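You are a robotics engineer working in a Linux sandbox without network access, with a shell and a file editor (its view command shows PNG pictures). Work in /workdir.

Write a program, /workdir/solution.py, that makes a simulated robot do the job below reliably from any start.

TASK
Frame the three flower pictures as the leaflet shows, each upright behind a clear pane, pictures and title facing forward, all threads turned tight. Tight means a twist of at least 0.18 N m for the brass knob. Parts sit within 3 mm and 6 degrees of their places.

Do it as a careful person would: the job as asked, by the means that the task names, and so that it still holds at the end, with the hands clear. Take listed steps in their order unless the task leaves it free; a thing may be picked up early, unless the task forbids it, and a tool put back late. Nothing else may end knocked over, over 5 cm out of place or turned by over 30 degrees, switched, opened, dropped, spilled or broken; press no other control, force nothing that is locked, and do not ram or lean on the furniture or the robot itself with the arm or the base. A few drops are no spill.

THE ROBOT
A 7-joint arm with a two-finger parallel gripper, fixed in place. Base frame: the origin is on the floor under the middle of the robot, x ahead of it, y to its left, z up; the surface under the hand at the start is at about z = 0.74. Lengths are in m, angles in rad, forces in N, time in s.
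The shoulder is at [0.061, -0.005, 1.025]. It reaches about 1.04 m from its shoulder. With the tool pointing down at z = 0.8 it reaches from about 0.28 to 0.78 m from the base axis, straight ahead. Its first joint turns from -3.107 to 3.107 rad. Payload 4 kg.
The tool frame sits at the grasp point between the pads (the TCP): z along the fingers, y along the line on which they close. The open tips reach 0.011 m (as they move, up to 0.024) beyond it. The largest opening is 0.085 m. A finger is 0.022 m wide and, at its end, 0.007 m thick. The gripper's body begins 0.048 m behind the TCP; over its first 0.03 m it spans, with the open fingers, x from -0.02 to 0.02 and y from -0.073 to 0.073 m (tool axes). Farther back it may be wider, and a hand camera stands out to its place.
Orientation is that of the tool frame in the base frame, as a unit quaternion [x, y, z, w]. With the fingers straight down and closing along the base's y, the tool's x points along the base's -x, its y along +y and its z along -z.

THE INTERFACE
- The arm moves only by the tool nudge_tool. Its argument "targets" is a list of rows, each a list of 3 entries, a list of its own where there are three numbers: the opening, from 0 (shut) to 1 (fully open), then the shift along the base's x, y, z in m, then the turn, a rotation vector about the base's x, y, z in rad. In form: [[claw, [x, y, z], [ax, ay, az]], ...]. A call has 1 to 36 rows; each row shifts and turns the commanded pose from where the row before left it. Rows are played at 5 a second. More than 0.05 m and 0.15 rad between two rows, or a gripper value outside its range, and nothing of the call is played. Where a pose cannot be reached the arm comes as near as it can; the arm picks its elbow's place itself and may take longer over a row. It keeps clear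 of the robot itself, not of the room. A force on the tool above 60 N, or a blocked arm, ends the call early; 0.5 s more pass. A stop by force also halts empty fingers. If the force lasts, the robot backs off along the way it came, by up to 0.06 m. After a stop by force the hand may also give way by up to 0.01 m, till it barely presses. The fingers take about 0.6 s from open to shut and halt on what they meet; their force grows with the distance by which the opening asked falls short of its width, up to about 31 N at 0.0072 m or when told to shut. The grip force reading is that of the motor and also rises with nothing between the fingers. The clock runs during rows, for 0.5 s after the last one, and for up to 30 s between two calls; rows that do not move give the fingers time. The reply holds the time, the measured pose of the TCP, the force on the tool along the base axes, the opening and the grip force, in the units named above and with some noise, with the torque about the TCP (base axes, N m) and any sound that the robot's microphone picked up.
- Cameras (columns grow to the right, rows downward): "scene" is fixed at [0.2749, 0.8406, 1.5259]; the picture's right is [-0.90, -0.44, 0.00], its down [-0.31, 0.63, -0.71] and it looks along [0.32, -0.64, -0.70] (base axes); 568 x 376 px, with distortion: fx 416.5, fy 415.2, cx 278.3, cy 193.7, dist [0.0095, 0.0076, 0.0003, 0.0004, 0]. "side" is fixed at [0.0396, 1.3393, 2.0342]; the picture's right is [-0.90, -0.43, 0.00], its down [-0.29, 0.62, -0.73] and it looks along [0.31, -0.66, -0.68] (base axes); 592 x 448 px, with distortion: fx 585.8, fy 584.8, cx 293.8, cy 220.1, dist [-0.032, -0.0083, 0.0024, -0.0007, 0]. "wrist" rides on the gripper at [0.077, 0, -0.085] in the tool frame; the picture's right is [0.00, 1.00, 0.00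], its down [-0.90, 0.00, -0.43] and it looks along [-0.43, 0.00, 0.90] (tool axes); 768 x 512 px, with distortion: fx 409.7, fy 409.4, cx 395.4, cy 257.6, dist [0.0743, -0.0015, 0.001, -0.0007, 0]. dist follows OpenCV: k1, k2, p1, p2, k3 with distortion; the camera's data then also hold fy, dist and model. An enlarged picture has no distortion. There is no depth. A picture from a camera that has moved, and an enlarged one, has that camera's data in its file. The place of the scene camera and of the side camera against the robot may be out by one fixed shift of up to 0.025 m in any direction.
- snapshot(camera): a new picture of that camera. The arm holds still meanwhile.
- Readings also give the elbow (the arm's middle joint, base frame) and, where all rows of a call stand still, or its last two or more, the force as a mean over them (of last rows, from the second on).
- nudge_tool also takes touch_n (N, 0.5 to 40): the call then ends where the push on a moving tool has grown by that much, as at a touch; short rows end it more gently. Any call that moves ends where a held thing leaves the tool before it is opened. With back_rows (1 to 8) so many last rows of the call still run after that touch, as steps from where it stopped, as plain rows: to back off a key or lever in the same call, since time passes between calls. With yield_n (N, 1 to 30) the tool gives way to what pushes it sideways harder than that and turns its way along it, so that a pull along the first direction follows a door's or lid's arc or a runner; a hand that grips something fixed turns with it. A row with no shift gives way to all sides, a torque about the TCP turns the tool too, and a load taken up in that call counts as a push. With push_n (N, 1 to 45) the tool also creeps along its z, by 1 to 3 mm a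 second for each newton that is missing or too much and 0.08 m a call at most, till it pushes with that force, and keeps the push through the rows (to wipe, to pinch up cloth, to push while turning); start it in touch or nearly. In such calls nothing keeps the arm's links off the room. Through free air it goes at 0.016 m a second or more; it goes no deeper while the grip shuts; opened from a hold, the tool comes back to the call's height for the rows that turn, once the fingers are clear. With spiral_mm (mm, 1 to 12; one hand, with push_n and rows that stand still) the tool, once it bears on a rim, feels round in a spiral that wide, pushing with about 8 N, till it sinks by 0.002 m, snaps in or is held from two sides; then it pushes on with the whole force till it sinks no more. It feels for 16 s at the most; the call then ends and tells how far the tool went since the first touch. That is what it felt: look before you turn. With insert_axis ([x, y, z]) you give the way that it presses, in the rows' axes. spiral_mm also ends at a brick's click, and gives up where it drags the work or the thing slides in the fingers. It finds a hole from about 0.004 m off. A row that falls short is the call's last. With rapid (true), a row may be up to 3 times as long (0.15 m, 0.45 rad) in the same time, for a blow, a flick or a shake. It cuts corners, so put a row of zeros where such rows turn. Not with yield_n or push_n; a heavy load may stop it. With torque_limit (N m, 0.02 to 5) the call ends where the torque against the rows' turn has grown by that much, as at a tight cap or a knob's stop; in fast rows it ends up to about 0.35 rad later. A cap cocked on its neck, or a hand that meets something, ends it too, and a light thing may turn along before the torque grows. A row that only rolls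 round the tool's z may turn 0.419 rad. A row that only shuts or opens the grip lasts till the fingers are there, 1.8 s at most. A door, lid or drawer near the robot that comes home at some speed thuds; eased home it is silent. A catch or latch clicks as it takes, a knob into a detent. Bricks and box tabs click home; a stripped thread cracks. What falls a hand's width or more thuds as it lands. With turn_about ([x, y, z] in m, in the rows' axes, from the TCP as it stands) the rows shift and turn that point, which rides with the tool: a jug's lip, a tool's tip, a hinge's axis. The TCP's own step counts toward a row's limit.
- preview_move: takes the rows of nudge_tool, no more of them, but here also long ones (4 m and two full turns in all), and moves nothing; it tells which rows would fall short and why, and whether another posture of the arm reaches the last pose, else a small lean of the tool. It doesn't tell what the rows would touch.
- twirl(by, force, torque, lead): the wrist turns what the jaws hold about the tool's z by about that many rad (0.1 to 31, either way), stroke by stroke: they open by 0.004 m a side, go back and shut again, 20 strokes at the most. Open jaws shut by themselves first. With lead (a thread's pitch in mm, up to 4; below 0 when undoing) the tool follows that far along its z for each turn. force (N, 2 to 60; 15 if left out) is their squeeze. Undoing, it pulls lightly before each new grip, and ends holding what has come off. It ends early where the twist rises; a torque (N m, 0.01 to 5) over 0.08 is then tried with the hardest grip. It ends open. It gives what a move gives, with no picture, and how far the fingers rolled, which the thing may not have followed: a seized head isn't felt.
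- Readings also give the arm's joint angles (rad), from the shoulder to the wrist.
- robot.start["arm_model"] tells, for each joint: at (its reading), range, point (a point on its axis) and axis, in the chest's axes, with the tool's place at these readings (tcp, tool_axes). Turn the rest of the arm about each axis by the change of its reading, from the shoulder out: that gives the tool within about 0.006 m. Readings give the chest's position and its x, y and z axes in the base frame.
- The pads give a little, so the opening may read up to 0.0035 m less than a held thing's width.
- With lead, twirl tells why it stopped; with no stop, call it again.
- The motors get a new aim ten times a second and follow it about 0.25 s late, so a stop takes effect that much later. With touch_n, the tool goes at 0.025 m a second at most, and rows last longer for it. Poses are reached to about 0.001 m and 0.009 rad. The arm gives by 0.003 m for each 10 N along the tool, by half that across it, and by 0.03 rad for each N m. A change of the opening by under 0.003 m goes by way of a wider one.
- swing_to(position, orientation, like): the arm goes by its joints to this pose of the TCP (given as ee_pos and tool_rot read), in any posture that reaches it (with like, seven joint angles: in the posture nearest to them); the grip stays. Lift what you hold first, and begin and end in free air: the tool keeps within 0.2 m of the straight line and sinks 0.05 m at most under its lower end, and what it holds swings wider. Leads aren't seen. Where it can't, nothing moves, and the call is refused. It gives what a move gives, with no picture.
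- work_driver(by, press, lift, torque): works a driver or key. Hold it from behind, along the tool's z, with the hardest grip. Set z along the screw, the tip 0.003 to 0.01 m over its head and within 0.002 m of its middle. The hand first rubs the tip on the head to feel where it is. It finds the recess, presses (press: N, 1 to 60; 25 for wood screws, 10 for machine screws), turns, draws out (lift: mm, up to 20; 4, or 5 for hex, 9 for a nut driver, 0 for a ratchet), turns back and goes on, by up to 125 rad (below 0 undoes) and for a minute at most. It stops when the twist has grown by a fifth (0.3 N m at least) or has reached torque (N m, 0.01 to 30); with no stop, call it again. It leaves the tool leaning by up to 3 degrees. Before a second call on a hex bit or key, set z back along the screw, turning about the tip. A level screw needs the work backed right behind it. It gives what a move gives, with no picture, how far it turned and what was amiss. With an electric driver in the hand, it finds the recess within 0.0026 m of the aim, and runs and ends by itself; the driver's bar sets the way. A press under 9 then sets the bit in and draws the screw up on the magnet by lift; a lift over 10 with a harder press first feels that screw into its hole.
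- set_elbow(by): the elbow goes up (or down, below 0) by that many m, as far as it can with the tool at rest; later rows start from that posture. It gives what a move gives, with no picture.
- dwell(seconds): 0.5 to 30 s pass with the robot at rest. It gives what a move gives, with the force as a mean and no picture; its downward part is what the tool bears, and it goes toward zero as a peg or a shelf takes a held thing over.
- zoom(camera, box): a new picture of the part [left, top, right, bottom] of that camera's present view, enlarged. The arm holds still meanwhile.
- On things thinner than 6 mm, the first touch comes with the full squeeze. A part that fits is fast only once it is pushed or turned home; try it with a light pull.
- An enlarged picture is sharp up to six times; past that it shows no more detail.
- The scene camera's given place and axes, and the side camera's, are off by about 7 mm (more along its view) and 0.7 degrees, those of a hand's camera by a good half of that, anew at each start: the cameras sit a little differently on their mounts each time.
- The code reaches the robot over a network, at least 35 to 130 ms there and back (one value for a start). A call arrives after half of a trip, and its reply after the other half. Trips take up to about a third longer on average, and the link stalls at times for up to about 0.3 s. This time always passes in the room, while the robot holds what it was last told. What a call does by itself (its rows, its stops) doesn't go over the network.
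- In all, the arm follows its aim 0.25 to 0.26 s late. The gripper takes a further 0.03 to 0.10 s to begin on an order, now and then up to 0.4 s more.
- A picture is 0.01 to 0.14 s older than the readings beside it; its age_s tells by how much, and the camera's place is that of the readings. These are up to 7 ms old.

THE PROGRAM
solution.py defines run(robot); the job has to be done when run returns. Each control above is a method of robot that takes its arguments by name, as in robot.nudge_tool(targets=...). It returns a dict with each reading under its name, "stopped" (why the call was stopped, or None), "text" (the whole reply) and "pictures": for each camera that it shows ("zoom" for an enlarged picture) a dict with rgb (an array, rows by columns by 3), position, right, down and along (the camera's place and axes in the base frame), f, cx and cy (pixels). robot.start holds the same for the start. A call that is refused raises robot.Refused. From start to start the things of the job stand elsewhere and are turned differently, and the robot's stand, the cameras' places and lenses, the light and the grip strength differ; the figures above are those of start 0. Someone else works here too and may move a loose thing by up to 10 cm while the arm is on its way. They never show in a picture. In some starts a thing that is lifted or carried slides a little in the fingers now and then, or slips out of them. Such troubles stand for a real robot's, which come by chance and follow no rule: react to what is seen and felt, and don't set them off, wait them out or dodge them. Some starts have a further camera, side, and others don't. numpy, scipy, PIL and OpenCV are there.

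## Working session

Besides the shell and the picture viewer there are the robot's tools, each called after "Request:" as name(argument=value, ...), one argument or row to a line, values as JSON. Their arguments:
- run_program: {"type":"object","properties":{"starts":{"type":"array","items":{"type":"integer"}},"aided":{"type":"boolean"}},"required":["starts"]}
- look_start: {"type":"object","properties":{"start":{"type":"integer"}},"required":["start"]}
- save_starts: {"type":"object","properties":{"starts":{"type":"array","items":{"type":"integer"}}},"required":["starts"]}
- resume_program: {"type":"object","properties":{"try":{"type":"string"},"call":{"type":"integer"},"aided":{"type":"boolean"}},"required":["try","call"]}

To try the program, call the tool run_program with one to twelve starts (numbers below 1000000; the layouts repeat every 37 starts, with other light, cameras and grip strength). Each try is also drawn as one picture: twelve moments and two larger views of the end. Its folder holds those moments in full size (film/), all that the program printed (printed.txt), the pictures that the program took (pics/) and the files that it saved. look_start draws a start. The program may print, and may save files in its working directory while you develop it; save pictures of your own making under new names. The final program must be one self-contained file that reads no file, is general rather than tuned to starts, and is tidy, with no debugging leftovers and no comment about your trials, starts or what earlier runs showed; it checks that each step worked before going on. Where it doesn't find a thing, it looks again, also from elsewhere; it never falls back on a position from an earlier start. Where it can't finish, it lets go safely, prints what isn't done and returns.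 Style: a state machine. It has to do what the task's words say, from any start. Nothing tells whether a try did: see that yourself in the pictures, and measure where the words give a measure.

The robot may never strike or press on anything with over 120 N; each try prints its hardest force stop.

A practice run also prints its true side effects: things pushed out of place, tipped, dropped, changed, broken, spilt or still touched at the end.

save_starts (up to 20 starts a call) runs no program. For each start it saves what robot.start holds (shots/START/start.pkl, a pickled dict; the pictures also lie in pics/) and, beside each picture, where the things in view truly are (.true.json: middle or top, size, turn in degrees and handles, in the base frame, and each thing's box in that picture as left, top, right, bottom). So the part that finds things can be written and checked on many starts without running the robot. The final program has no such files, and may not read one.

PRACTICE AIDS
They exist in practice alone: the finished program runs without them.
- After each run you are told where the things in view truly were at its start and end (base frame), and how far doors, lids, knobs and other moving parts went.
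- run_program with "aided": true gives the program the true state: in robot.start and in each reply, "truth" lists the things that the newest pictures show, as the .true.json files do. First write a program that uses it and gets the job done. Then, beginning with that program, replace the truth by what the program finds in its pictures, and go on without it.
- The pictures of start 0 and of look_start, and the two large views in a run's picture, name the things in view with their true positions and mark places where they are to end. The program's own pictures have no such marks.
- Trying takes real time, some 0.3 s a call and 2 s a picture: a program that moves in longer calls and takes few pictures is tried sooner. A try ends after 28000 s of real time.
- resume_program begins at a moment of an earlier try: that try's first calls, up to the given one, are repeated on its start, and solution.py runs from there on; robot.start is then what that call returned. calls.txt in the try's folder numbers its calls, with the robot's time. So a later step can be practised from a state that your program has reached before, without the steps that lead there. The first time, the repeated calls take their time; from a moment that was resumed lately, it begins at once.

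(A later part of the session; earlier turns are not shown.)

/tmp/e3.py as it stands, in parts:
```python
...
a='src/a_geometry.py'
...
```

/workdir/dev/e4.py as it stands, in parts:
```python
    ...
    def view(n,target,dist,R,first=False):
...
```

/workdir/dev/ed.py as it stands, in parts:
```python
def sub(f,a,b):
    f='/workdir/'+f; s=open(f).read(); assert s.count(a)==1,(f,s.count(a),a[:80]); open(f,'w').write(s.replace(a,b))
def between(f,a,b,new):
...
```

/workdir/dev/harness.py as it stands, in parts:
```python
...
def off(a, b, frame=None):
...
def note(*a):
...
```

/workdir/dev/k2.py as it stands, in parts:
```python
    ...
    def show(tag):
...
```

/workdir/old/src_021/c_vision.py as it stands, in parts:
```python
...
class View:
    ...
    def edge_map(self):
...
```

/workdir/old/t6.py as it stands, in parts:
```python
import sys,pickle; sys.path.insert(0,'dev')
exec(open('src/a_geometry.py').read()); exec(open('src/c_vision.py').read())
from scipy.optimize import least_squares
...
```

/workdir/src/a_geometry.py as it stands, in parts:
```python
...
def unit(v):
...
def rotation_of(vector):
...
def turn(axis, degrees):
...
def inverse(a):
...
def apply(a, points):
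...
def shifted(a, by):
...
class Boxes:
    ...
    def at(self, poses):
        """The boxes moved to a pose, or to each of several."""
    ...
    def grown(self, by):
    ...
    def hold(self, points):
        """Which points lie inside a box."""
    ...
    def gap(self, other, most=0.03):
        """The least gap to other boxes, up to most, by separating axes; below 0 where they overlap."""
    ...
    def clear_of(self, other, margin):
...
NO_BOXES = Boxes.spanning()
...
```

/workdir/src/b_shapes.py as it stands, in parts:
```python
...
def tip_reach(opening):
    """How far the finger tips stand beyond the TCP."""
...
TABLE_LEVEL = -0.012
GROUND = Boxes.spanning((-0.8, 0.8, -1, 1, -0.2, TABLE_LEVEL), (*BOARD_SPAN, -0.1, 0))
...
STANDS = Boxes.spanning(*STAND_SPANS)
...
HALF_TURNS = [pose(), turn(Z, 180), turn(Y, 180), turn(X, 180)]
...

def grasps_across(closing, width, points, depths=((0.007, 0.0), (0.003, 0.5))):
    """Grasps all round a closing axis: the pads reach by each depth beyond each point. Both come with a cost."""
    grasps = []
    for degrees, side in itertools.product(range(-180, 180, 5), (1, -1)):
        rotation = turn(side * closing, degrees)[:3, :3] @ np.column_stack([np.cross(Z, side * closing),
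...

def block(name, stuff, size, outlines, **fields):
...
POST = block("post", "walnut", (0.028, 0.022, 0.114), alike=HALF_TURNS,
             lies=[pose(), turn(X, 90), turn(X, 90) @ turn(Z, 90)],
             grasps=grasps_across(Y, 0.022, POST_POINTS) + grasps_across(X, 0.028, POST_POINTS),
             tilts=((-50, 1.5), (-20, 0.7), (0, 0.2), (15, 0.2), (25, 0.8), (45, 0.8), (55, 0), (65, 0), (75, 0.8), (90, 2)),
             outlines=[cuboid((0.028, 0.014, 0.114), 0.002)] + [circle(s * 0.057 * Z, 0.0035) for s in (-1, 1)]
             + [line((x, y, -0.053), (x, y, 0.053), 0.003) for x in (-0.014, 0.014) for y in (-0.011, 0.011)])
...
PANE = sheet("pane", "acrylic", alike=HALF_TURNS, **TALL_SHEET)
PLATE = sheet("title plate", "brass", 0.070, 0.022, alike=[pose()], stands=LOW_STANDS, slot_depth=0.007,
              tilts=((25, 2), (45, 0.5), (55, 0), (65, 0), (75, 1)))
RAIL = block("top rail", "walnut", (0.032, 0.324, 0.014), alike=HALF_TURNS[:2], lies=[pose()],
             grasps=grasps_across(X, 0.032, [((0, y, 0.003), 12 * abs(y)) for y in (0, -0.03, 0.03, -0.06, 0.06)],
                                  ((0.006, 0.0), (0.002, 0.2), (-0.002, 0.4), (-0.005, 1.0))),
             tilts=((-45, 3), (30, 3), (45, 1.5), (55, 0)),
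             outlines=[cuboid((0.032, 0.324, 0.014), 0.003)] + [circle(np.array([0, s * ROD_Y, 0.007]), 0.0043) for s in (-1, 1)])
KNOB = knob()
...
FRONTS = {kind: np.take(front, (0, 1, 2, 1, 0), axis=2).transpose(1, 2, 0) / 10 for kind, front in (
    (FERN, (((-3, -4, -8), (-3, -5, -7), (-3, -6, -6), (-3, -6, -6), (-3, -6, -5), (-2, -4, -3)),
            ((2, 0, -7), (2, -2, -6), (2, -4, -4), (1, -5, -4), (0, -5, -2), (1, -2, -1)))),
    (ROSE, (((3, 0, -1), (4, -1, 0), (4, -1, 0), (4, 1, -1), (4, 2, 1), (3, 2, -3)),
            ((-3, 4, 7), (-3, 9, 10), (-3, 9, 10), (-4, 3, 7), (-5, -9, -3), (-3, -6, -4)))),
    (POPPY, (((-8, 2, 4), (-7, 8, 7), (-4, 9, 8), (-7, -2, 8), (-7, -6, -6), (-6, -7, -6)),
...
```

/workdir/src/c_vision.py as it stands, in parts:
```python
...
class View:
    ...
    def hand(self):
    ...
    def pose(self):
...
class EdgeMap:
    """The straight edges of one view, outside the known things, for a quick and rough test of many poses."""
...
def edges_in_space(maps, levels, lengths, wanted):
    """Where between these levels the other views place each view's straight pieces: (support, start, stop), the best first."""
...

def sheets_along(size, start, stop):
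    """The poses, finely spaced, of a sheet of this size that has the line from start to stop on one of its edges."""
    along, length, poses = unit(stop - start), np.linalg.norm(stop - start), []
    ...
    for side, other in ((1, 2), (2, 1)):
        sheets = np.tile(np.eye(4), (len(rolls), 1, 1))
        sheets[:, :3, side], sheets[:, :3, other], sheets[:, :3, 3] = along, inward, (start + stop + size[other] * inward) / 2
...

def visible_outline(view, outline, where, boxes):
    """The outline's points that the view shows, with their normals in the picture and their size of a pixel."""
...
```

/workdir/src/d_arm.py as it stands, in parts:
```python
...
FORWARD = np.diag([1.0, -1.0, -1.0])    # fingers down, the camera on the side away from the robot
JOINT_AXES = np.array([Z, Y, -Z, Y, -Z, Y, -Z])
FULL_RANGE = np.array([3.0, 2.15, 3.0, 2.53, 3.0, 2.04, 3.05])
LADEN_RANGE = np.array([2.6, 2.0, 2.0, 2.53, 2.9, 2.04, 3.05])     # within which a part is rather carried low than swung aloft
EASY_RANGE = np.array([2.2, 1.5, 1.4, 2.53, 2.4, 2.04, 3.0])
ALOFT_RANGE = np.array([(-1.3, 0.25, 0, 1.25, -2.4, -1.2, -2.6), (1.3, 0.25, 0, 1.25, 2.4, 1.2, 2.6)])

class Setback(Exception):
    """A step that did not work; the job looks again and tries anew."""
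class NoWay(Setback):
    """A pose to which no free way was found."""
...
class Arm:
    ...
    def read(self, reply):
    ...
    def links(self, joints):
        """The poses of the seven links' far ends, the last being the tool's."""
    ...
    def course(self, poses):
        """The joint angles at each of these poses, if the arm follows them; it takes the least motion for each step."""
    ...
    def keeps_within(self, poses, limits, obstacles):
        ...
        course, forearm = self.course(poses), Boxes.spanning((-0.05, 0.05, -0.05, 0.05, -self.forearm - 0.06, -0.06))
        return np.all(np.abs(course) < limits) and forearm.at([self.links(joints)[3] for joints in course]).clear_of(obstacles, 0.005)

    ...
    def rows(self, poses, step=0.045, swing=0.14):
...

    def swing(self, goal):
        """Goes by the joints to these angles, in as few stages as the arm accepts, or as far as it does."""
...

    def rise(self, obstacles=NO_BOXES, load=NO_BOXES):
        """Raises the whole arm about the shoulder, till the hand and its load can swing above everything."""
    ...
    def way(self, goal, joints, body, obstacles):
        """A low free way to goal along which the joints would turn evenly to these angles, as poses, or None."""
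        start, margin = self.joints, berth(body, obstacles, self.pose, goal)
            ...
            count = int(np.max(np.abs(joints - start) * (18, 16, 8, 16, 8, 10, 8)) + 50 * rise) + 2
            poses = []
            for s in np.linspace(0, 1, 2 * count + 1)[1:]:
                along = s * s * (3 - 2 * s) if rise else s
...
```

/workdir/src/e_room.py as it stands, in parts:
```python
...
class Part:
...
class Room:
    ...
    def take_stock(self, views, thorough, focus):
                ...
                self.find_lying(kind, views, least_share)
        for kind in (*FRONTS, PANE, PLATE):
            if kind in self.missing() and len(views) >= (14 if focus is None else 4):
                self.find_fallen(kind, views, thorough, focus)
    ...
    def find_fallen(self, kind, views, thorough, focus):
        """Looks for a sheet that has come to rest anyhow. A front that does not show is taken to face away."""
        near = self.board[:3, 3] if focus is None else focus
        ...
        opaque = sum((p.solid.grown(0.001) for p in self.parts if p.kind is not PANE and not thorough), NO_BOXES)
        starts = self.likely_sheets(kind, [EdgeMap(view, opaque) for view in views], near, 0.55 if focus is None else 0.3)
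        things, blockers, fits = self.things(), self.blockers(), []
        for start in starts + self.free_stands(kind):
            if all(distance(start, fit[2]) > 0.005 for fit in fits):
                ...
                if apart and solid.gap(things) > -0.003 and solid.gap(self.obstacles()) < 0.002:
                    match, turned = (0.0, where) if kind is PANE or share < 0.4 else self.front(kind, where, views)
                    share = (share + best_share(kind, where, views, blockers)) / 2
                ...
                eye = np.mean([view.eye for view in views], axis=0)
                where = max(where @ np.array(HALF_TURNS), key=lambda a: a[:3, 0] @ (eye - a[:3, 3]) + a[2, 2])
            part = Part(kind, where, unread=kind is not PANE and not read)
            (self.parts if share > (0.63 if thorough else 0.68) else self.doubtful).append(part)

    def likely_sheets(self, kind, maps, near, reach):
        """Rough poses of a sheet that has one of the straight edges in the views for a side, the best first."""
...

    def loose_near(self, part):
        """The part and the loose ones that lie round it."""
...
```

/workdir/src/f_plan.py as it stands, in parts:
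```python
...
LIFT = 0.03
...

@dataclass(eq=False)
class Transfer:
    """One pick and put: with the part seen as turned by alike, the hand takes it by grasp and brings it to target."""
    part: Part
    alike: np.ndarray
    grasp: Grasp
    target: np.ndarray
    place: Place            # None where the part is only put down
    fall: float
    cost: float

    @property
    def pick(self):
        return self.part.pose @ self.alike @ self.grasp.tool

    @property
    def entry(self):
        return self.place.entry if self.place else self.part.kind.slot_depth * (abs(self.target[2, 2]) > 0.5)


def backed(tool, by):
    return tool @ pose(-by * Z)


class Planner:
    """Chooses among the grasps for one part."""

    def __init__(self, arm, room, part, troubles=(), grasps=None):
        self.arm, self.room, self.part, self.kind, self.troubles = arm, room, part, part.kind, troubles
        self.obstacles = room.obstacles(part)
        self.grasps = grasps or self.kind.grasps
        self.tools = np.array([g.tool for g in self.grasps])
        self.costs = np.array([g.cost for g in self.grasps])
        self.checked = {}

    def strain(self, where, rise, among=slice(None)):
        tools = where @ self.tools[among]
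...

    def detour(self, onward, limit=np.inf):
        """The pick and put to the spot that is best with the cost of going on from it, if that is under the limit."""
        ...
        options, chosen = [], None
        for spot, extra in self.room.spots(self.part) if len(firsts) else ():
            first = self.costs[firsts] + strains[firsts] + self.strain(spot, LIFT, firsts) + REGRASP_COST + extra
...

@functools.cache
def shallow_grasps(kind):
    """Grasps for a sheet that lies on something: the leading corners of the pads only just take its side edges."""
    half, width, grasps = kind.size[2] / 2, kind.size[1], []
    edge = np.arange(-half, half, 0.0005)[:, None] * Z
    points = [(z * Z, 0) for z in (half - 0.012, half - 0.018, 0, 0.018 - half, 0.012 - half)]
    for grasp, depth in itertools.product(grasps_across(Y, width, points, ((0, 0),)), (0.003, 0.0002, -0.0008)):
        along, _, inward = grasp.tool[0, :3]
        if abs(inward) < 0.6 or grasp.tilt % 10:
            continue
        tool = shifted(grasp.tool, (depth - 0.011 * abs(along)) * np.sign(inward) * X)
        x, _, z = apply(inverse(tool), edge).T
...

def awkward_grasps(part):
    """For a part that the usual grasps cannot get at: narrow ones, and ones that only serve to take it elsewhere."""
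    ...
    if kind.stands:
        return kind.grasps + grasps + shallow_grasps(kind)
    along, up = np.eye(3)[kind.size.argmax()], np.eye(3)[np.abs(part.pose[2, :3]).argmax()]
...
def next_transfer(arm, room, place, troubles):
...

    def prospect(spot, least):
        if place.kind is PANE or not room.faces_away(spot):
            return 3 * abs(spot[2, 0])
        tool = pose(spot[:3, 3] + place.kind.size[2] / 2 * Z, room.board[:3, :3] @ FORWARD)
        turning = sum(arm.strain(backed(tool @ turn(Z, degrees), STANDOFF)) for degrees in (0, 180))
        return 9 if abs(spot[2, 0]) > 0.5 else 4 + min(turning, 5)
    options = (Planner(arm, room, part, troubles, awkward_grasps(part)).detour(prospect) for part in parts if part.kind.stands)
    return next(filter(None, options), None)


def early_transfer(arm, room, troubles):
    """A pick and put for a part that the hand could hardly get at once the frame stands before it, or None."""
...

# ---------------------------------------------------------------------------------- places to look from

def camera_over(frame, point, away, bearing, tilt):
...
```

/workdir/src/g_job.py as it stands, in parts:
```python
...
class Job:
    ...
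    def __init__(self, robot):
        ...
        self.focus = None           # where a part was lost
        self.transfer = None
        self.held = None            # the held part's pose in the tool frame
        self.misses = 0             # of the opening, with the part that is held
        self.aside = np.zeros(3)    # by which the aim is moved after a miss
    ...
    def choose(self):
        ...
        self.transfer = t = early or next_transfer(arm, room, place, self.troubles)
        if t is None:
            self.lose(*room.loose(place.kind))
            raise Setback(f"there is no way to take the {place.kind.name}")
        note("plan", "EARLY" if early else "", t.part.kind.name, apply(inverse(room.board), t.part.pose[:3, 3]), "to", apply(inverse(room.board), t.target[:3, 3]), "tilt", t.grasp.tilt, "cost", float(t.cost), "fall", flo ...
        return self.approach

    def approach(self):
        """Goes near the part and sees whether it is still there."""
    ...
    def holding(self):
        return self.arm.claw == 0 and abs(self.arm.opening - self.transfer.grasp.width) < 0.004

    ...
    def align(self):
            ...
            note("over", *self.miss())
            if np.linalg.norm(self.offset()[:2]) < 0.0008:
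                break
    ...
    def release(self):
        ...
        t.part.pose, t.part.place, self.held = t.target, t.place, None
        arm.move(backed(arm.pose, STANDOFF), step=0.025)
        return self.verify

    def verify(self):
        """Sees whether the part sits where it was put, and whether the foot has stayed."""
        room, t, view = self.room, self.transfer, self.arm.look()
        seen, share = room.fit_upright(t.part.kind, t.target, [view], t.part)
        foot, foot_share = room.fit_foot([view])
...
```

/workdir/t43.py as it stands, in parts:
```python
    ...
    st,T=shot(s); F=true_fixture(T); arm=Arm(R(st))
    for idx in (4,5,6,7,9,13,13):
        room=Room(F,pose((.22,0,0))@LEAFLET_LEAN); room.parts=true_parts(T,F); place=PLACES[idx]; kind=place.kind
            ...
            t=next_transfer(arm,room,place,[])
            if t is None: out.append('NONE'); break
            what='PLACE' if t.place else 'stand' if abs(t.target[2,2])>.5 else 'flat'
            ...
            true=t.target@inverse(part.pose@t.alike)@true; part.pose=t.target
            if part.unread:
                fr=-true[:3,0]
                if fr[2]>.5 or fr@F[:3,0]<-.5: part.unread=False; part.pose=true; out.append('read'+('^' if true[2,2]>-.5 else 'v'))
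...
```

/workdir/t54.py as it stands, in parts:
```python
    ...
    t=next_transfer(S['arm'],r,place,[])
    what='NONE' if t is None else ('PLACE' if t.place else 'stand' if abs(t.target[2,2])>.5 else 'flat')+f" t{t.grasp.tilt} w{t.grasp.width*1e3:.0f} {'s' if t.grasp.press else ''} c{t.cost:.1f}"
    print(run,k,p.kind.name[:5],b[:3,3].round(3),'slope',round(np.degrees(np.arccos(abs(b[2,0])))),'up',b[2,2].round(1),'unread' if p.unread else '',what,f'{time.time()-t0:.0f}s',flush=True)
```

```bash
cd /workdir && cp -r src old/src_022 && cat > /tmp/e.py <<'EOF'
exec(open('/workdir/dev/ed.py').read())
B='src/b_shapes.py'
between(B,'RAIL = block("top rail"','             tilts=((-45, 3)','''RAIL_GRASPS = grasps_across(X, 0.032, [((0, y, 0.003), 12 * abs(y)) for y in (0, -0.03, 0.03, -0.06, 0.06)],
                            ((0.006, 0.0), (0.002, 0.2), (-0.002, 0.4), (-0.005, 1.0)))
RAIL = block("top rail", "walnut", (0.032, 0.324, 0.014), alike=HALF_TURNS[:2], lies=[pose()],
             grasps=[grasp for grasp in RAIL_GRASPS if hand(0.032)[:1].at(grasp.tool).corners()[..., 2].min() < 0.002],
''')

A='src/d_arm.py'
between(A,'FULL_RANGE = ','ALOFT_RANGE','''FULL_RANGE = np.array([2.1, 2.15, 3.0, 2.53, 3.0, 2.04, 3.05])      # the upper arm keeps off what stands behind the shoulder
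EASY_RANGE = np.array([1.9, 1.5, 1.4, 2.53, 2.4, 2.04, 3.0])
''')
between(A,'    def swing(self, goal):','    def rise(','''    def swing_through(self, postures, tools):
        """Goes by the joints to each of these poses, in about these postures; tells whether the arm accepted them all."""
        try:
            for joints, tool in zip(postures, tools):
                if self.read(self.robot.swing_to(position=tool[:3, 3].tolist(), like=joints.tolist(),
                                                 orientation=Rotation.from_matrix(tool[:3, :3]).as_quat().tolist())):
                    raise Setback("the arm was stopped while it swung round")
        except self.robot.Refused:
            return False
        return True

    def swing(self, goal):
        """Goes by the joints to these angles, in as few stages as the arm accepts, or as far as it does."""
        for stages in (1, 2, 4):
            postures = np.linspace(self.joints, goal, stages + 1)[1:]
            if self.swing_through(postures, [self.links(joints)[-1] for joints in postures]):
                return

''')
sub(A,'''        """A low free way to goal along which the joints would turn evenly to these angles, as poses, or None."""''',
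'''        """A low free way to goal along which the joints would turn evenly to these angles: its postures and poses, if any."""''')
between(A,'''            poses = []
            for s in np.linspace(0, 1, 2 * count + 1)[1:]:''',None,'''            postures, poses = [], []
            for s in np.linspace(0, 1, 2 * count + 1)[1:]:
                along = s * s * (3 - 2 * s) if rise else s
                postures.append(start + along * (joints - start))
                tool, error = self.links(postures[-1])[-1], errors[0] + along * (errors[1] - errors[0])
                bend = 4 * s * (1 - s) * (rise * Z - pull * unit((tool[:3, 3] - self.shoulder) * (1, 1, 0)))
                poses.append(pose(tool[:3, 3] + error[:3] + bend, rotation_of(error[3:]) @ tool[:3, :3]))
            if np.isfinite(self.strain(np.array(poses))).all() and body.at(poses).clear_of(obstacles, margin):
                return postures[1::2], poses[1::2]
        return [], []

    def nearest_first(self, postures):
        return sorted(postures, key=lambda joints: np.abs(joints - self.joints).sum())

    def outsets(self, goal, obstacles, load):
        """Brings the arm into one posture after the other for going on to goal, and gives the joints' limits from each.

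        A load is swung low where that can be done, the empty hand high above everything.
        """
        postures = self.postures(goal)
        yield postures, EASY_RANGE
        for joints in self.nearest_first(postures) if load is not NO_BOXES else ():
            stages = [items[::-3][::-1] for items in self.way(goal, joints, self.body(load), obstacles)]
            if stages[0] and np.all(np.abs(joints) < FULL_RANGE):
                done = self.swing_through(*stages)
                note("low swing", done, len(stages[0]), joints, self.joints)
                yield self.nearest_first(postures), FULL_RANGE
        for joints in (*postures, np.zeros(7)):
            self.rise(obstacles, load)
            self.swing(np.clip(joints, *ALOFT_RANGE))
            note("aloft") if load is not NO_BOXES else 0
            yield self.nearest_first(postures), FULL_RANGE

    def travel(self, goal, obstacles, load=NO_BOXES, then=()):
        """Goes to goal round the obstacles, in a posture from which the poses in then can be followed."""
        for postures, limits in self.outsets(goal, obstacles, load):
            for joints in postures:
                way = self.way(goal, joints, self.body(load), obstacles)[1]
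                if way and self.keeps_within([*way, *then], limits, obstacles) and self.can_follow([*way, *then]):
                    return self.move(*way)
        raise NoWay("there is no way for the arm")


''')
sub(A,'''        return np.all(np.abs(course) < limits) and''','''        limits = np.maximum(limits, np.minimum(np.abs(self.joints) + 0.02, FULL_RANGE + 0.1))
        return np.all(np.abs(course[:-1]) < limits) and np.all(np.abs(course[-1]) < limits) and''') if 0 else 0

V='src/c_vision.py'
sub(V,'def sheets_along(size, start, stop):\n    """The poses, finely spaced, of a sheet of this size that has the line from start to stop on one of its edges."""',
      'def faces_along(size, start, stop):\n    """The poses, finely spaced, of a face of this size across y and z that has the line from start to stop on an edge."""')
between(V,'''        sheets = np.tile(np.eye(4), (len(rolls), 1, 1))''','def visible_outline(','''        faces = np.tile(np.eye(4), (len(rolls), 1, 1))
        faces[:, :3, side], faces[:, :3, other], faces[:, :3, 3] = along, inward, (start + stop + size[other] * inward) / 2
        faces[:, :3, 0] = np.cross(faces[:, :3, 1], faces[:, :3, 2])
        slack = (size[side] - length) / 2 + 0.003
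        poses += [pose(slide * along) @ faces for slide in np.arange(-slack, slack + 0.002, 0.004)]
    return np.vstack(poses)


def face_corners(size, poses):
    return poses[:, None, :3, 3] + np.einsum("nij,kj->nki", poses[:, :3, :3], size / 2 * ((0, 1, 1), (0, 1, -1), (0, -1, -1), (0, -1, 1)))


def face_support(maps, size, poses):
    """From 0 to 1 for each pose of a face: how well all its four edges show."""
    corners = face_corners(size, poses)
    lines = corners.reshape(-1, 3), np.roll(corners, 1, axis=1).reshape(-1, 3)
    return np.sqrt(sum(edge_map.support(*lines) for edge_map in maps) / len(maps)).reshape(-1, 4).mean(1) ** 2


''')

R='src/e_room.py'
sub(R,'''        for kind in (*FRONTS, PANE, PLATE):
            if kind in self.missing() and len(views) >= (14 if focus is None else 4):''','''        for kind in (*FRONTS, PANE, PLATE, RAIL, POST):
            if kind in self.missing() and len(views) >= (14 if focus is None else 4 if kind.stands else 6):''')
sub(R,'"""Looks for a sheet that has come to rest anyhow. A front that does not show is taken to face away."""','"""Looks for a part that has come to rest anyhow. A front that does not show is taken to face away."""')
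sub(R,'''        starts = self.likely_sheets(kind, [EdgeMap(view, opaque) for view in views], near, 0.55 if focus is None else 0.3)
        things, blockers, fits = self.things(), self.blockers(), []
''','''        starts = self.likely_poses(kind, [EdgeMap(view, opaque) for view in views], near, 0.55 if focus is None else 0.3)
        things, blockers, fits, fronted = self.things(), self.blockers(), [], len(kind.alike) == 1
''')
sub(R,'''(0.0, where) if kind is PANE or share < 0.4 else self.front(kind, where, views)''','''self.front(kind, where, views) if fronted and share > 0.4 else (0.0, where)''')
sub(R,'''key=lambda a: a[:3, 0] @ (eye - a[:3, 3]) + a[2, 2])
            part = Part(kind, where, unread=kind is not PANE and not read)''','''key=lambda a: fronted * a[:3, 0] @ (eye - a[:3, 3]) + a[2, 2])
            part = Part(kind, where, unread=fronted and not read)''')
between(R,'    def likely_sheets(','    def loose_near(','''    def likely_poses(self, kind, maps, near, reach):
        """Rough poses of a part with one of the straight edges in the views on a broad face, the best first."""
        things, ground = self.things(), GROUND.grown(-0.003).at(self.board)
        edges = edges_in_space(maps, self.board[2, 3] + np.arange(TABLE_LEVEL, 0.18, 0.003), (0.018, kind.size.max() + 0.004),
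                               lambda points: np.linalg.norm((points - near)[:, :2], axis=1) < reach)
        known, found = (things + STANDS.at(self.board)).grown(0.002), []
        edges = [edge[1:] for edge in edges if known.hold(np.linspace(*edge[1:], 5)).mean() < 0.7][:80 if kind.stands else 40]
        eye = np.mean([edge_map.view.eye for edge_map in maps], axis=0)
        for (start, stop), facing in itertools.product(edges, {POST: [pose(), turn(Z, 90)], RAIL: [turn(Y, 90)]}.get(kind, [pose()])):
            size = 2 * extent(kind, facing)
            faces = faces_along(size, start, stop)
            faces = faces[~ground.hold(face_corners(size, faces).reshape(-1, 3)).reshape(-1, 4).any(1)]
            support = face_support(maps, size, faces)
            for best in np.argsort(-support)[:40]:
                behind = np.sign(faces[best, :3, 0] @ (faces[best, :3, 3] - eye)) * (size[0] / 2 - 0.0015)
                where = faces[best] @ pose(behind * X) @ facing
                if kind.solid.at(where).gap(things) > -0.003:
                    found.append((support[best], where))
                    break
        return [where for _, where in sorted(found, key=lambda item: -item[0])[:25]]

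''')
s=open('/workdir/'+R).read().rstrip('\n')
open('/workdir/'+R,'w').write(s+'''

    def brinks(self, part):
        """Poses from which a sheet that is let go falls over onto a free place, with its front up."""
        hinges = [(pose(part.kind.size / 2 * (1, 0, end)), 65 * end) for end in (-1, 1)]
        return [(spot @ hinge @ turn(Y, degrees) @ inverse(hinge), cost)
                for spot, cost in self.spots(part) if spot[2, 0] < -0.9 for hinge, degrees in hinges]


''')

P='src/f_plan.py'
sub(P,'''        return self.place.entry if self.place else self.part.kind.slot_depth * (abs(self.target[2, 2]) > 0.5)

''','''        return self.place.entry if self.place else self.part.kind.slot_depth * (abs(self.target[2, 2]) > 0.99)


def topples(where):
    """Whether a part that is put down so will fall over."""
    return np.abs(where[2, :3]).max() < 0.95

''')
sub(P,'''    def detour(self, onward, limit=np.inf):''','''    def detour(self, onward, limit=np.inf, spots=None):''')
sub(P,'''in self.room.spots(self.part) if len(firsts) else ():''','''in (spots or self.room.spots(self.part)) if len(firsts) else ():''')
sub(P,'''def awkward_grasps(part):''','''@functools.cache
def pinches(kind):
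    """Grasps for a sheet that leans on something: across its thickness, at a corner or the middle of an edge."""
    points = [((kind.size / 2 - 0.01) * (0, y, z), 2.5) for y in (-1, 0, 1) for z in (-1, 0, 1) if y or z]
    return [replace(grasp, tilt=np.inf, play=play, cost=grasp.cost + 0.01 / play) for play in (0.016, NARROW_PLAY)
            for grasp in grasps_across(X, kind.size[0], points, ((0.002, 0),)) if grasp.tilt % 15 == 0] if 0 else \\
        [replace(grasp, tilt=np.inf, play=play, cost=grasp.cost + 0.01 / play) for play in (0.016, NARROW_PLAY)
         for grasp in grasps_across(X, kind.size[0], points, ((0.002, 0),), step=15)]


def awkward_grasps(part):''')
between(P,'''    return [replace(grasp, tilt=np.inf, play=play, cost=grasp.cost + 0.01 / play) for play in (0.016, NARROW_PLAY)
            for grasp in grasps_across(X, kind.size[0], points, ((0.002, 0),)) if''','def awkward_grasps(part):','''    return [replace(grasp, tilt=np.inf, play=play, cost=grasp.cost + 0.01 / play) for play in (0.016, NARROW_PLAY)
            for grasp in grasps_across(X, kind.size[0], points, ((0.002, 0),), step=15)]


''')
sub(P,'return kind.grasps + grasps + shallow_grasps(kind)','return kind.grasps + grasps + shallow_grasps(kind) + pinches(kind)')
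sub(B,'depths=((0.007, 0.0), (0.003, 0.5))):','depths=((0.007, 0.0), (0.003, 0.5)), step=5):')
sub(B,'range(-180, 180, 5)','range(-180, 180, step)')
between(P,'''    def prospect(spot, least):''','def early_transfer(','''    def prospect(spot, least):
        flat = abs(spot[2, 0])
        return 2.5 if topples(spot) else 3 * flat + 6 * (place.kind is not PANE and room.faces_away(spot))
    options = (Planner(arm, room, part, troubles, awkward_grasps(part)).detour(prospect, spots=room.spots(part) + room.brinks(part))
               for part in parts if part.kind.stands)
    return next(filter(None, options), None)


''')
sub(P,'''# ---------------------------------------------------------------------------------- places to look from
''','''@dataclass(eq=False)
class Drag:
    """The shut fingers bear on a lying part with the tool at this pose, and slide it by the shift."""
    part: Part
    tool: np.ndarray
    shift: np.ndarray


def next_drag(arm, room, part, troubles):
    """The best way to slide a part that cannot be gripped where it lies to where it can, or None."""
    planner, things = Planner(arm, room, part, troubles, awkward_grasps(part)), room.things(part)
    top, tip = part.pose[:3, 3] + part.kind.size[np.abs(part.pose[2, :3]).argmax()] / 2 * Z, tip_reach(0)
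    tools = np.array([shifted(turn(Z, bearing) @ turn(Y, -tilt) @ pose(rotation=FORWARD) @ pose(-tip * Z), top + (0.002 + tilt / 5000) * Z)
                      for bearing in range(0, 360, 15) for tilt in (0, 20, 35, 50)])
    options = []
    for length, bearing in itertools.product((0.03, 0.06, 0.1, 0.15), range(0, 360, 20)):
        shift = apply(turn(Z, bearing), length * X)
        way = part.kind.solid.at([shifted(part.pose, s * shift + 0.002 * Z) for s in np.linspace(0.2, 1, 9)])
        spot = apply(inverse(room.board), top + shift)[:2]
        if way.clear_of(things, min(part.solid.gap(things), 0.004) - 0.001) and np.all(np.abs(spot - BOARD_MIDDLE) < (0.19, 0.42)):
            costs = planner.costs + planner.strain(shifted(part.pose, shift), LIFT)
            cost = next((costs[i] for i in np.argsort(costs)[:min(60, np.isfinite(costs).sum())]
                         if planner.has_room(shifted(part.pose, shift + 0.001 * Z), i)), 8)
            blocked = not way.clear_of(planner.obstacles, min(part.solid.gap(planner.obstacles), 0) - 0.002)
            options.append((cost + 8 * length + 2 * blocked + room.random.uniform(0, 1), shift))
    for _, shift in sorted(options, key=lambda option: option[0]):
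        strains = arm.strain(tools) + arm.strain(pose(shift) @ tools) + arm.strain(pose(0.05 * Z) @ tools)
        for tool in tools[np.argsort(strains)[:np.isfinite(strains).sum()]]:
            way = [shifted(tool, s * shift + rise * Z) for s in np.linspace(0, 1, 6) for rise in (0.003, 0.05)]
            if hand(0.0, 0.003).at(way).clear_of(planner.obstacles, 0.001):
                return Drag(part, tool, shift)
    return None


# ---------------------------------------------------------------------------------- places to look from
''')

J='src/g_job.py'
sub(J,'''        self.transfer = None
        self.held''','''        self.transfer = None
        self.drag = None
        self.held''')
sub(J,'''        if t is None:
            self.lose(*room.loose(place.kind))
            raise Setback(f"there is no way to take the {place.kind.name}")
''','''        if t is None:
            return self.choose_drag
''')
sub(J,'''    def approach(self):''','''    def choose_drag(self):
        """Plans to slide a part that cannot be gripped where it lies."""
        kind = self.open_places()[0].kind
        drags = (next_drag(self.arm, self.room, part, self.troubles) for part in self.room.loose(kind) if kind is not KNOB)
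        self.drag = next(filter(None, drags), None)
        if self.drag is None:
            self.lose(*self.room.loose(kind))
            raise Setback(f"there is no way to take the {kind.name}")
        note("plan DRAG", kind.name, apply(inverse(self.room.board), self.drag.part.pose[:3, 3]), self.drag.shift @ self.room.board[:3, :3], self.drag.tool[:3, 2])
        return self.slide

    def slide(self):
        """Bears on the part with the finger tips and slides it; where it has got to is then seen anew."""
        arm, room, drag = self.arm, self.room, self.drag
        arm.claw = 0.0
        arm.travel(shifted(drag.tool, 0.05 * Z), room.obstacles(), then=[drag.tool, shifted(drag.tool, drag.shift)])
        self.lose(drag.part)
        if arm.feel(shifted(drag.tool, 0.008 * Z), 4) or arm.feel(shifted(drag.tool, -0.02 * Z), 2, 0.002):
            note("touch", off(drag.tool, arm.pose, room.level(drag.tool)))
            arm.play([arm.row()] * 2 + arm.rows([shifted(arm.pose, drag.shift)], 0.005), push_n=5, insert_axis=[0, 0, -1])
            note("dragged", off(drag.tool, arm.pose, room.level(drag.tool)), arm.reply["wrist_force"], arm.reply["stopped"])
            self.focus = self.focus + drag.shift / 2
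        arm.move(shifted(arm.pose, 0.05 * Z), step=0.025)
        return self.choose

    def approach(self):''')
sub(J,'''        return self.arm.claw == 0 and abs(self.arm.opening - self.transfer.grasp.width) < 0.004''','''        width = self.transfer.grasp.width
        return self.arm.claw == 0 and abs(self.arm.opening - width) < min(0.004, 0.6 * width)''')
sub(J,'''        arm.move(backed(arm.pose, STANDOFF), step=0.025)
        return self.verify
''','''        arm.move(backed(arm.pose, STANDOFF), step=0.025)
        if not topples(t.target):
            return self.verify
        self.room.tumbled.add(t.part.kind)
        self.lose(t.part)
        return self.choose
''')
sub(J,'''            if np.linalg.norm(self.offset()[:2]) < 0.0008:''','''            if np.linalg.norm(self.offset()[:2]) < 0.0008 or not t.entry:''')
EOF
python /tmp/e.py && python - <<'EOF'
import re
s=open('/workdir/t43.py').read()
s=s.replace("if t is None: out.append('NONE'); break","""if t is None:
                d=next_drag(arm,room,part,[])
                if d is None: out.append('NONE'); break
                out.append(f'drag({(d.shift@F[:3,:3])[:2].round(2)})'); part.pose=shifted(part.pose,d.shift); true=shifted(true,d.shift); continue""")
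s=s.replace("'stand' if abs(t.target[2,2])>.5","'TOPPLE' if topples(t.target) else 'stand' if abs(t.target[2,2])>.5")
s=s.replace("            if part.unread:\n","""            if topples(t.target):
                e=-np.sign(t.target[2,2]); H=pose(kind.size/2*(1,0,e)); m=t.target@H@turn(Y,-65*e)@inverse(H)@inverse(t.target); part.pose=m@part.pose; true=m@true
            if part.unread:
""").replace("for idx in (4,5,6,7,9,13,13):","for idx in (4,4,5,5,6,6,7,13):")
open('/workdir/t43.py','w').write(s)
EOF
sed -i 's/round(np.degrees(np.arccos(abs(b\[2,0\]))))/round(np.degrees(np.arccos(min(1,abs(b[2,0])))))/' t54.py
(timeout 550 python t43.py 0 1 > /tmp/a.txt 2>&1 & timeout 550 python t43.py 2 5 > /tmp/b.txt 2>&1; wait; cat /tmp/a.txt /tmp/b.txt | cut -c1-200)
```

```text
0 fern  down (0.10,0.10) 9s flat(t-60 z-38 s c14.1) TOPPLE(t-110 z-44 s c7.4) read^ flat(t90 z0 s c6.4) PLACE(t60 z44 s c2.3)
0 fern  down (-0.15,0.39) 9s flat(t120 z44 s c13.8) TOPPLE(t-110 z-44 s c8.2) read^ flat(t90 z0 s c6.4) PLACE(t60 z44 s c2.3)
0 rose  up   (-0.19,0.38) 2s PLACE(t60 z44 s c2.7)
0 rose  up   (-0.29,0.22) 2s PLACE(t60 z44 s c3.0)
0 poppy down (-0.15,0.40) 4s TOPPLE(t140 z-38 s c7.9) read^ PLACE(t60 z44 s c2.4)
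0 poppy up   (0.01,0.41) 9s drag([-0.15  0.  ]) flat(t140 z0 s c8.1) PLACE(t60 z44 s c2.3)
0 pane down (-0.17,-0.21) 5s PLACE(t60 z44 s c2.2)
0 title down (-0.13,0.05) 2s stand(t-130 z-1 s c10.0) stand(t0 z-1  c2.0) read^ PLACE(t60 z10  c0.9)
1 fern  up   (-0.30,0.11) 5s stand(t-40 z0 s c4.4) PLACE(t60 z48  c0.4)
1 fern  up   (0.04,0.41) 6s flat(t140 z-44 s c8.0) PLACE(t60 z44 s c2.2)
1 rose  down (-0.14,-0.05) 4s TOPPLE(t-110 z-38 s c8.5) read^ stand(t90 z44 s c3.0) PLACE(t20 z44  c0.4)
1 rose  down (-0.30,0.19) 6s TOPPLE(t60 z0 s c7.7) read^ stand(t90 z44 s c3.4) PLACE(t20 z44  c0.4)
1 poppy down (-0.06,0.24) 8s TOPPLE(t140 z-44 s c7.9) read^ stand(t90 z44 s c3.3) PLACE(t15 z44  c0.6)
1 poppy down (-0.17,-0.03) 9s TOPPLE(t60 z44 s c7.3) read^ stand(t90 z44 s c3.5) PLACE(t15 z44  c0.6)
1 pane down (-0.20,-0.23) 9s PLACE(t60 z44 s c2.1)
1 title down (-0.11,0.08) 7s flat(t-80 z-1 s c13.3) stand(t-130 z-1 s c9.6) stand(t0 z-1  c1.9) readv flat(t-130 z-1 s c8.7) PLACE(t50 z1 s c3.4)
2 fern  down (0.10,0.10) 11s flat(t-90 z44 s c13.1) TOPPLE(t-110 z-38 s c7.2) read^ flat(t90 z0 s c6.4) PLACE(t60 z44 s c2.3)
2 fern  down (-0.15,0.39) 8s flat(t100 z0 s c13.6) flat(t90 z-38 s c13.1) TOPPLE(t60 z0 s c7.7) read^ PLACE(t60 z44 s c3.5)
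2 rose  up   (-0.19,0.38) 2s PLACE(t60 z44 s c2.6)
2 rose  up   (-0.29,0.22) 2s PLACE(t60 z38 s c3.1)
2 poppy down (-0.15,0.40) 4s TOPPLE(t-110 z-44 s c7.8) read^ stand(t90 z0 s c3.2) PLACE(t15 z44  c0.6)
2 poppy up   (0.01,0.41) 8s drag([-0.03  0.  ]) flat(t140 z-44 s c10.0) stand(t90 z44 s c3.2) PLACE(t25 z45  c0.6)
2 pane up   (-0.13,-0.22) 5s stand(t90 z0 s c3.0) PLACE(t60 z48  c0.4)
2 title down (-0.30,0.02) 3s stand(t50 z1 s c9.6) stand(t0 z-1  c1.9) read^ PLACE(t55 z9  c0.9)
5 fern  up   (0.04,0.41) 31s drag([-0.02 -0.02]) drag([ 0.02 -0.02]) drag([0.03 0.01]) drag([-0.03 -0.01]) drag([0.03 0.01]) drag([-0.03  0.01]) drag([-0.03 -0.01])
5 fern  down (0.10,0.32) 3s NONE
5 rose  down (-0.30,0.19) 11s TOPPLE(t-110 z-44 s c8.0) read^ flat(t100 z-38 s c6.5) PLACE(t60 z44 s c2.1)
5 rose  down (-0.06,0.24) 6s TOPPLE(t130 z-38 s c8.1) read^ PLACE(t60 z44 s c2.3)
5 poppy up   (-0.29,-0.06) 4s stand(t90 z0 s c3.0) PLACE(t60 z48  c0.4)
5 poppy up   (-0.13,0.41) 7s flat(t110 z-44 s c7.0) PLACE(t60 z44 s c2.3)
5 pane up   (-0.11,-0.39) 5s PLACE(t80 z38 s c2.8)
5 title up   (0.08,0.17) 3s NONE
```

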